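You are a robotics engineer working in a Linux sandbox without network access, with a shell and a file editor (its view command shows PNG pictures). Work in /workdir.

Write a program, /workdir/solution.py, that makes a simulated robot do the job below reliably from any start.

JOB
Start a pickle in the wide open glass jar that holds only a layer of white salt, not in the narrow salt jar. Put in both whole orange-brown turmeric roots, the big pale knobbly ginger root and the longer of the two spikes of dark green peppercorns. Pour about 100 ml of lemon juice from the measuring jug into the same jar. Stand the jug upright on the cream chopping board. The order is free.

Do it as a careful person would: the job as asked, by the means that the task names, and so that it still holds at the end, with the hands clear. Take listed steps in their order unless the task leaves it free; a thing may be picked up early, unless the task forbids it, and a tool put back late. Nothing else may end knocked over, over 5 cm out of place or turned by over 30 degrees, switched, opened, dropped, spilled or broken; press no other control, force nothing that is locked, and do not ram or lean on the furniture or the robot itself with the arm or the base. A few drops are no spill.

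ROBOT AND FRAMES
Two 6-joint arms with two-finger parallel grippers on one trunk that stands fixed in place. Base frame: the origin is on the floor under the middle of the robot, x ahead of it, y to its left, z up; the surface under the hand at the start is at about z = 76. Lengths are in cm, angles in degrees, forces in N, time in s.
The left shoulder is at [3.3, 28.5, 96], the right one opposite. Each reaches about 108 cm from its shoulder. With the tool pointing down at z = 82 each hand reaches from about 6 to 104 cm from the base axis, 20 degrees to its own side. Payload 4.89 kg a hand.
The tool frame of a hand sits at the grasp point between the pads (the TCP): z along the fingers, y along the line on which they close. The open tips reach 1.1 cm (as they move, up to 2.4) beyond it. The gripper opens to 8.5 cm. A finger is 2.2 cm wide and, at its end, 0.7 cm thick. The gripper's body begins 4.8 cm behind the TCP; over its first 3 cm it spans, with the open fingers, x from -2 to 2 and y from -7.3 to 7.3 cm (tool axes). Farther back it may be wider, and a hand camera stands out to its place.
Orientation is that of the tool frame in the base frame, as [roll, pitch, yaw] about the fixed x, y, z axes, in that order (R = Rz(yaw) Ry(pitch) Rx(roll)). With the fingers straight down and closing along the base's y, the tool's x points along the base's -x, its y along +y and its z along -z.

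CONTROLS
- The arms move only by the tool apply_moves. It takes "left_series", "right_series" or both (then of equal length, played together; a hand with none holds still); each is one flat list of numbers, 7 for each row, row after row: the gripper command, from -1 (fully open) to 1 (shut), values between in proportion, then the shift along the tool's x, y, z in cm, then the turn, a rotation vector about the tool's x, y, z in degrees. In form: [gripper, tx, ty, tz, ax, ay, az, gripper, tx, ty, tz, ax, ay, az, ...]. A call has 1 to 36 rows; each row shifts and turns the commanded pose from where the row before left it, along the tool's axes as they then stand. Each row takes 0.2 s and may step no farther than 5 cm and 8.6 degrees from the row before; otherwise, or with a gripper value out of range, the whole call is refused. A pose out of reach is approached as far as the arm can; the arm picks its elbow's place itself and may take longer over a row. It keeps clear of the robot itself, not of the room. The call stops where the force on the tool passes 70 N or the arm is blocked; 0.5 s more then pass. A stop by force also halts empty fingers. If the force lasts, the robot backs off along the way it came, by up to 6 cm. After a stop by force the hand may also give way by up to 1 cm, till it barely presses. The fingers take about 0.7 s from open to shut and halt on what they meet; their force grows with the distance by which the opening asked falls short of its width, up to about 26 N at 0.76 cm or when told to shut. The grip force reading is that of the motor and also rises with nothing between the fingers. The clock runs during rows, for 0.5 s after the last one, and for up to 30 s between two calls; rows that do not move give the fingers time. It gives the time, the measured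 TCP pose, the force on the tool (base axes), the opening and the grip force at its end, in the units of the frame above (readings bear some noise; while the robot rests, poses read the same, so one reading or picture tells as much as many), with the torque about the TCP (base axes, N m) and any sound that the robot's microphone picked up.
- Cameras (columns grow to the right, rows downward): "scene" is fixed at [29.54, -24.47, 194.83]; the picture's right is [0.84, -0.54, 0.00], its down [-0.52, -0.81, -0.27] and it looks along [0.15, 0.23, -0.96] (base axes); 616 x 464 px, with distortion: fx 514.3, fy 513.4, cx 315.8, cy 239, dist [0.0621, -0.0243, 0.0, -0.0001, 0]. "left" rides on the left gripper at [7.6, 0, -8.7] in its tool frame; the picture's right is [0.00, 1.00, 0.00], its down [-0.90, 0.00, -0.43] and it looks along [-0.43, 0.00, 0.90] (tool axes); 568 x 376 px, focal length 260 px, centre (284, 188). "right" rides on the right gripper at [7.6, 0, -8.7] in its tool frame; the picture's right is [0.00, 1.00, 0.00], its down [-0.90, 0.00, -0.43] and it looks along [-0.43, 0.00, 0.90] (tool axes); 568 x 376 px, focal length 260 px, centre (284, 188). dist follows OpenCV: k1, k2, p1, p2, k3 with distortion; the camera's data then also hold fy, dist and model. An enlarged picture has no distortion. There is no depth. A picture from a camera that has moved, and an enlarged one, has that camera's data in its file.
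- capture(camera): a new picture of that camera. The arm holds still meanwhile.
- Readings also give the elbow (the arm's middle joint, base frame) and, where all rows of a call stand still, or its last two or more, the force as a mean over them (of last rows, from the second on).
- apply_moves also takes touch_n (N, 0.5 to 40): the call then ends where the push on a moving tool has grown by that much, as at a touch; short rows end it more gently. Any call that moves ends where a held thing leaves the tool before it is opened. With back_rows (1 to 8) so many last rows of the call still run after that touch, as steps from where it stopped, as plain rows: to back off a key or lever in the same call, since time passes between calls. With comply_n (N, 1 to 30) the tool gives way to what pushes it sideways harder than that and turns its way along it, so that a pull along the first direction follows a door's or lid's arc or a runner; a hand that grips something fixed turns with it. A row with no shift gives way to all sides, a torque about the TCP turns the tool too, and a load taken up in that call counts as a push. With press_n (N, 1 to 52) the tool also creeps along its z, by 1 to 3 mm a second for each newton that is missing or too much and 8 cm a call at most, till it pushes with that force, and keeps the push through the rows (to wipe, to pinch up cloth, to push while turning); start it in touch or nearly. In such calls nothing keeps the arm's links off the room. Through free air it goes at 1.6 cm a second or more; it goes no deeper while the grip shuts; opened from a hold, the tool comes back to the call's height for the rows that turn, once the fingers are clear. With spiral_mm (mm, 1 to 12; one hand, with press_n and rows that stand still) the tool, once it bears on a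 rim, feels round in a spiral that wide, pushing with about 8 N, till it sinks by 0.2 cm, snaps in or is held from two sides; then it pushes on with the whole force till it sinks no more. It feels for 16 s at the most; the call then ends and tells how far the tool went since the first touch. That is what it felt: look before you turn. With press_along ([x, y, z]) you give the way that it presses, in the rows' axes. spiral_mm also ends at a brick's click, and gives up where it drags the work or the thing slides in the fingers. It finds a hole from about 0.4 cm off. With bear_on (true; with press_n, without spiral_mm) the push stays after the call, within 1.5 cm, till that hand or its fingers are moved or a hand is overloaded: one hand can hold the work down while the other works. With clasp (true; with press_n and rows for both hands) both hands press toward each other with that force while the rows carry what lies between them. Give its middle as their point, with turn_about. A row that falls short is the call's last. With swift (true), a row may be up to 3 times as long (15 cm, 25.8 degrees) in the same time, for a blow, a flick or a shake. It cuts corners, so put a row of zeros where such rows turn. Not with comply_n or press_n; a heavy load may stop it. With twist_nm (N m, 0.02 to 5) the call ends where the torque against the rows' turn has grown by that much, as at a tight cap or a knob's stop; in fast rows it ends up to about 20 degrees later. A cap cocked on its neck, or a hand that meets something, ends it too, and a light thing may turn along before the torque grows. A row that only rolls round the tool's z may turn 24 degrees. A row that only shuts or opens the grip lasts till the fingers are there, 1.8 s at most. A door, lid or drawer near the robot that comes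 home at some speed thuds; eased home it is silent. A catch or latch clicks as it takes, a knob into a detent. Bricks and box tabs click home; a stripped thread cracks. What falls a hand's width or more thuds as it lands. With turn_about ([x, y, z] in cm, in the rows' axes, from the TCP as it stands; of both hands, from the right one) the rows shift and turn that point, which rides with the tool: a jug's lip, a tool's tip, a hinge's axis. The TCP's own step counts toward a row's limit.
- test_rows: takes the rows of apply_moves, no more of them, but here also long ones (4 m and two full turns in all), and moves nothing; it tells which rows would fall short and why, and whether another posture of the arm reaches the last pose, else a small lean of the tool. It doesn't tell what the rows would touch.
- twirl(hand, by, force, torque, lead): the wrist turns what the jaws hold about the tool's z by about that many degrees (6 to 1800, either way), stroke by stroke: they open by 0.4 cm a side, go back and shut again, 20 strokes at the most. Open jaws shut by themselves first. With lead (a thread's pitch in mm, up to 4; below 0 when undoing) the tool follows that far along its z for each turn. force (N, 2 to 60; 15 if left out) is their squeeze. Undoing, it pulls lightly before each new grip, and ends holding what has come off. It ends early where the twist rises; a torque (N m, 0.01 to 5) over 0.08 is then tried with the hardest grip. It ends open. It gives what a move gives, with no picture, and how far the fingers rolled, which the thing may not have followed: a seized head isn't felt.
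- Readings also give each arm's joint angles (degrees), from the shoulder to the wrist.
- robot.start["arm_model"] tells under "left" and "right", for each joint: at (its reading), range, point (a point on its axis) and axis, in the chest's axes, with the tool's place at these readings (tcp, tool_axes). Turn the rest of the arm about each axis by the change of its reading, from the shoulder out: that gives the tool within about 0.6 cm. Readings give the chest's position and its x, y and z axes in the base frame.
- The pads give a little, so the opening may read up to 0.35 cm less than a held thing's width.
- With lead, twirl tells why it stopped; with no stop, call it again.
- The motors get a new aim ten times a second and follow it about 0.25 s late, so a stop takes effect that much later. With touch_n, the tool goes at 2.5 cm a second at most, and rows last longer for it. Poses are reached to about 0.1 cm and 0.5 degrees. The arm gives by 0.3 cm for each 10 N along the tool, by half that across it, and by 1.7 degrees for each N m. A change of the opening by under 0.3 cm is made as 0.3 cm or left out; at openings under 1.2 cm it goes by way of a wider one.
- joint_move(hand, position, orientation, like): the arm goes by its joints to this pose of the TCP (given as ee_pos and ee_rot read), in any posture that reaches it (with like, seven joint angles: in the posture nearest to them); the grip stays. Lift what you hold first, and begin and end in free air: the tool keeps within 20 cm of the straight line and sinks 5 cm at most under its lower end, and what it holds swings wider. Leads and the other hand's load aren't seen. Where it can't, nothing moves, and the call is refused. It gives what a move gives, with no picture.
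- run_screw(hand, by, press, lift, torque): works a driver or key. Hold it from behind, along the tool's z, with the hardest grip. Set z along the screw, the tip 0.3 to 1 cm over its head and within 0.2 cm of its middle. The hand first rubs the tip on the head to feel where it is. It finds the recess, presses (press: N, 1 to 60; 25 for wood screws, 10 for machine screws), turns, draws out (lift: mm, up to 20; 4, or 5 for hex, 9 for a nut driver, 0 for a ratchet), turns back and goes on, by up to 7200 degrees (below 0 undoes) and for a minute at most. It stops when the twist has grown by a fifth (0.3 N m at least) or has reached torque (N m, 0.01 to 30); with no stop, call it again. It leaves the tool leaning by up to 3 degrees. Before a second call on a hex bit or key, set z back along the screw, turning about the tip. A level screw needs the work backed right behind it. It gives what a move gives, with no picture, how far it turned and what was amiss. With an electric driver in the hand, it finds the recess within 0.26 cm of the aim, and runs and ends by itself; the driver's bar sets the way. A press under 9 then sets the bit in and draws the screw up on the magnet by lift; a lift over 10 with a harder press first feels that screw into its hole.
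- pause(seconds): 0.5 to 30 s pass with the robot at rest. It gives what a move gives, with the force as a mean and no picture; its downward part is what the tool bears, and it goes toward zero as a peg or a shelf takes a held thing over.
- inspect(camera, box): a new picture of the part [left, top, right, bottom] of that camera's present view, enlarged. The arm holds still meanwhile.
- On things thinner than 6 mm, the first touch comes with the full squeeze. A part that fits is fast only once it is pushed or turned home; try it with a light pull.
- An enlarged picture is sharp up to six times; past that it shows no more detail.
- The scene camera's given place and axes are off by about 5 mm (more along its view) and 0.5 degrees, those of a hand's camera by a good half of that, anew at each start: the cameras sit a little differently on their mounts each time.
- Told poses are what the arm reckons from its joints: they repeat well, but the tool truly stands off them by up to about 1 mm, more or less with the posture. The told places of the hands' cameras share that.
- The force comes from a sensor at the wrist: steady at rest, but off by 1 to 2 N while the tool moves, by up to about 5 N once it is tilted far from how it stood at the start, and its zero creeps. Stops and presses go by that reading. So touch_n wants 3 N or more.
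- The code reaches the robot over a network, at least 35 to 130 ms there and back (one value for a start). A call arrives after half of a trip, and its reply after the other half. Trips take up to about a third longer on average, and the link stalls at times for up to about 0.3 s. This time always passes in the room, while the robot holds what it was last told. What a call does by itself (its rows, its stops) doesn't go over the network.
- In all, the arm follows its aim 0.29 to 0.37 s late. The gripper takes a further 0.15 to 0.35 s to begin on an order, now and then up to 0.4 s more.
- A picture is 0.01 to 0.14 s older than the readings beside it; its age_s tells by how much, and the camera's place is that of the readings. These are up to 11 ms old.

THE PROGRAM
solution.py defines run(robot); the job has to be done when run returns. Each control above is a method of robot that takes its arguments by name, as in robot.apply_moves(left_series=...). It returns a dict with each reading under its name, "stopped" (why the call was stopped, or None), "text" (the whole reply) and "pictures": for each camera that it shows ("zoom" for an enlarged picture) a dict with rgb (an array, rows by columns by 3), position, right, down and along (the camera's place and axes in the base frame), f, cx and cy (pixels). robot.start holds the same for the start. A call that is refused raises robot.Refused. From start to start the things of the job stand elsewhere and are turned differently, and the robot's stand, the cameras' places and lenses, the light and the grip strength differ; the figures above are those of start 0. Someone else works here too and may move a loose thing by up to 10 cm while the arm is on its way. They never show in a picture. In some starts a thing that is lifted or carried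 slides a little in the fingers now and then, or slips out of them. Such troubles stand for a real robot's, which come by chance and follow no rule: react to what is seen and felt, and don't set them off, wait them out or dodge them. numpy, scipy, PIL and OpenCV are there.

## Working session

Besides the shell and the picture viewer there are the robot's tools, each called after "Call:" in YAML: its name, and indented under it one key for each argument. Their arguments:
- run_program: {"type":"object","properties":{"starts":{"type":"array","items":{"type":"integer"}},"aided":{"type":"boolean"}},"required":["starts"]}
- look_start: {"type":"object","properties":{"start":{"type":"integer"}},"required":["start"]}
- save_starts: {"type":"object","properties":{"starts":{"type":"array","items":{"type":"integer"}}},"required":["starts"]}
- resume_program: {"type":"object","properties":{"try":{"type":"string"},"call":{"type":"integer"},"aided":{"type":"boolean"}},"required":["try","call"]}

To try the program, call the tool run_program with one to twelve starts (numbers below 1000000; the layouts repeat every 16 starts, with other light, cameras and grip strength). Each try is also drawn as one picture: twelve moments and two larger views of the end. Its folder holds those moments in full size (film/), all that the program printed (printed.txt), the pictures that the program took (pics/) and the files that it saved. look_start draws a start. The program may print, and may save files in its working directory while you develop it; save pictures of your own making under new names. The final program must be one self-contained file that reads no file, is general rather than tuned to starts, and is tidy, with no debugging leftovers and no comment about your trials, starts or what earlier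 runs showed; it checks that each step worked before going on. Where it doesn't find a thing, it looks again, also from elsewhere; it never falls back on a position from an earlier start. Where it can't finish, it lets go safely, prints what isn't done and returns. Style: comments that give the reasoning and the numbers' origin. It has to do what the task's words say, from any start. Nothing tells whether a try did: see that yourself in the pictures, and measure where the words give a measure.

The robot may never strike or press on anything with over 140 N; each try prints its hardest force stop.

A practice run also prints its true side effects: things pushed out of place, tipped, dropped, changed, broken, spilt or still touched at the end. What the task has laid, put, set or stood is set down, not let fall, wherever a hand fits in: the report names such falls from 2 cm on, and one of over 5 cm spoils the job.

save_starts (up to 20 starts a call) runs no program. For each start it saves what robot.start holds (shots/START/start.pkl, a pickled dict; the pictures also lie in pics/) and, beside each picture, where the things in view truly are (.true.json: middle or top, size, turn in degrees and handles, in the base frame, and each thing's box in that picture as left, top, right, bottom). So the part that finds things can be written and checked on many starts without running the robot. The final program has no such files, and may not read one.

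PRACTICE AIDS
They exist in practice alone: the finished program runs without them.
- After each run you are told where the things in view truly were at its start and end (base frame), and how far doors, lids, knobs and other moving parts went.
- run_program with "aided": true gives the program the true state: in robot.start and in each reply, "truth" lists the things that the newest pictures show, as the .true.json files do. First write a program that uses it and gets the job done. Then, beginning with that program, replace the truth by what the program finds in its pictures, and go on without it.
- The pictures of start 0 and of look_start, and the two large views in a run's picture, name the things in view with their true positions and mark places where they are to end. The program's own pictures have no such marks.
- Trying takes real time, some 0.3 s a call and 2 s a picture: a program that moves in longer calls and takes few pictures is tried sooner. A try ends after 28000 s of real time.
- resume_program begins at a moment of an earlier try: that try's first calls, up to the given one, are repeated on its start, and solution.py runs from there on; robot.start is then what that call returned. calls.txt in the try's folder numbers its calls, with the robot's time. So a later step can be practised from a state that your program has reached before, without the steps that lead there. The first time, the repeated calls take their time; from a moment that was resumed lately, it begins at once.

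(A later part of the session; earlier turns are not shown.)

View /workdir/dev/mA.png

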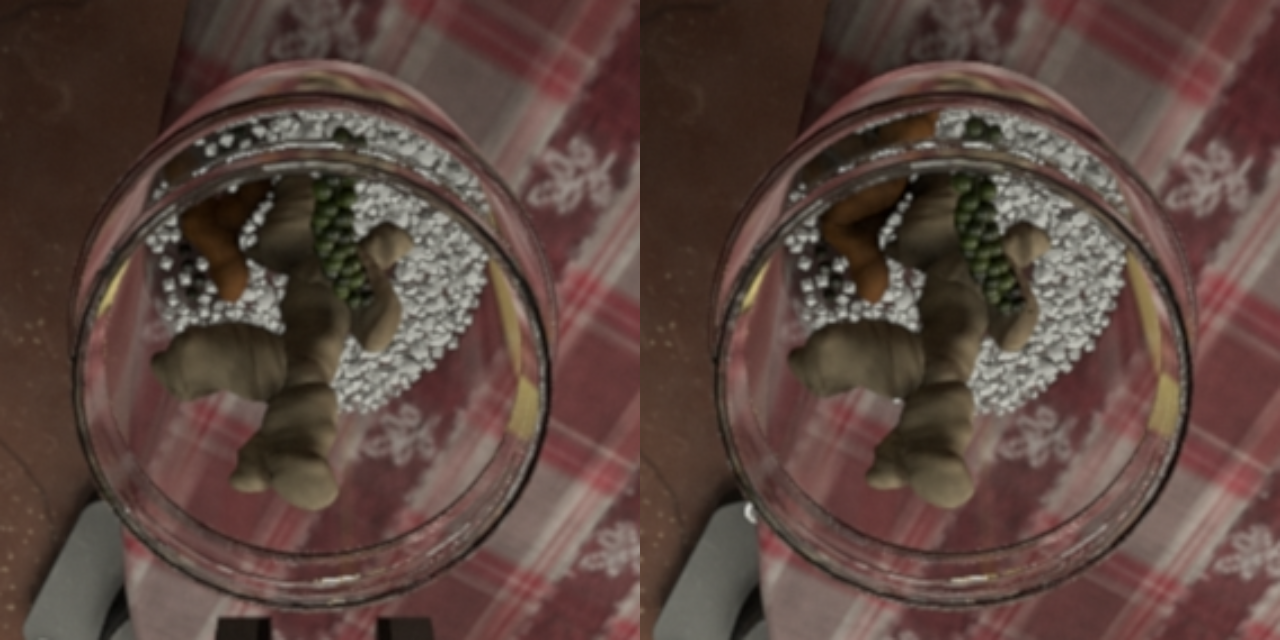

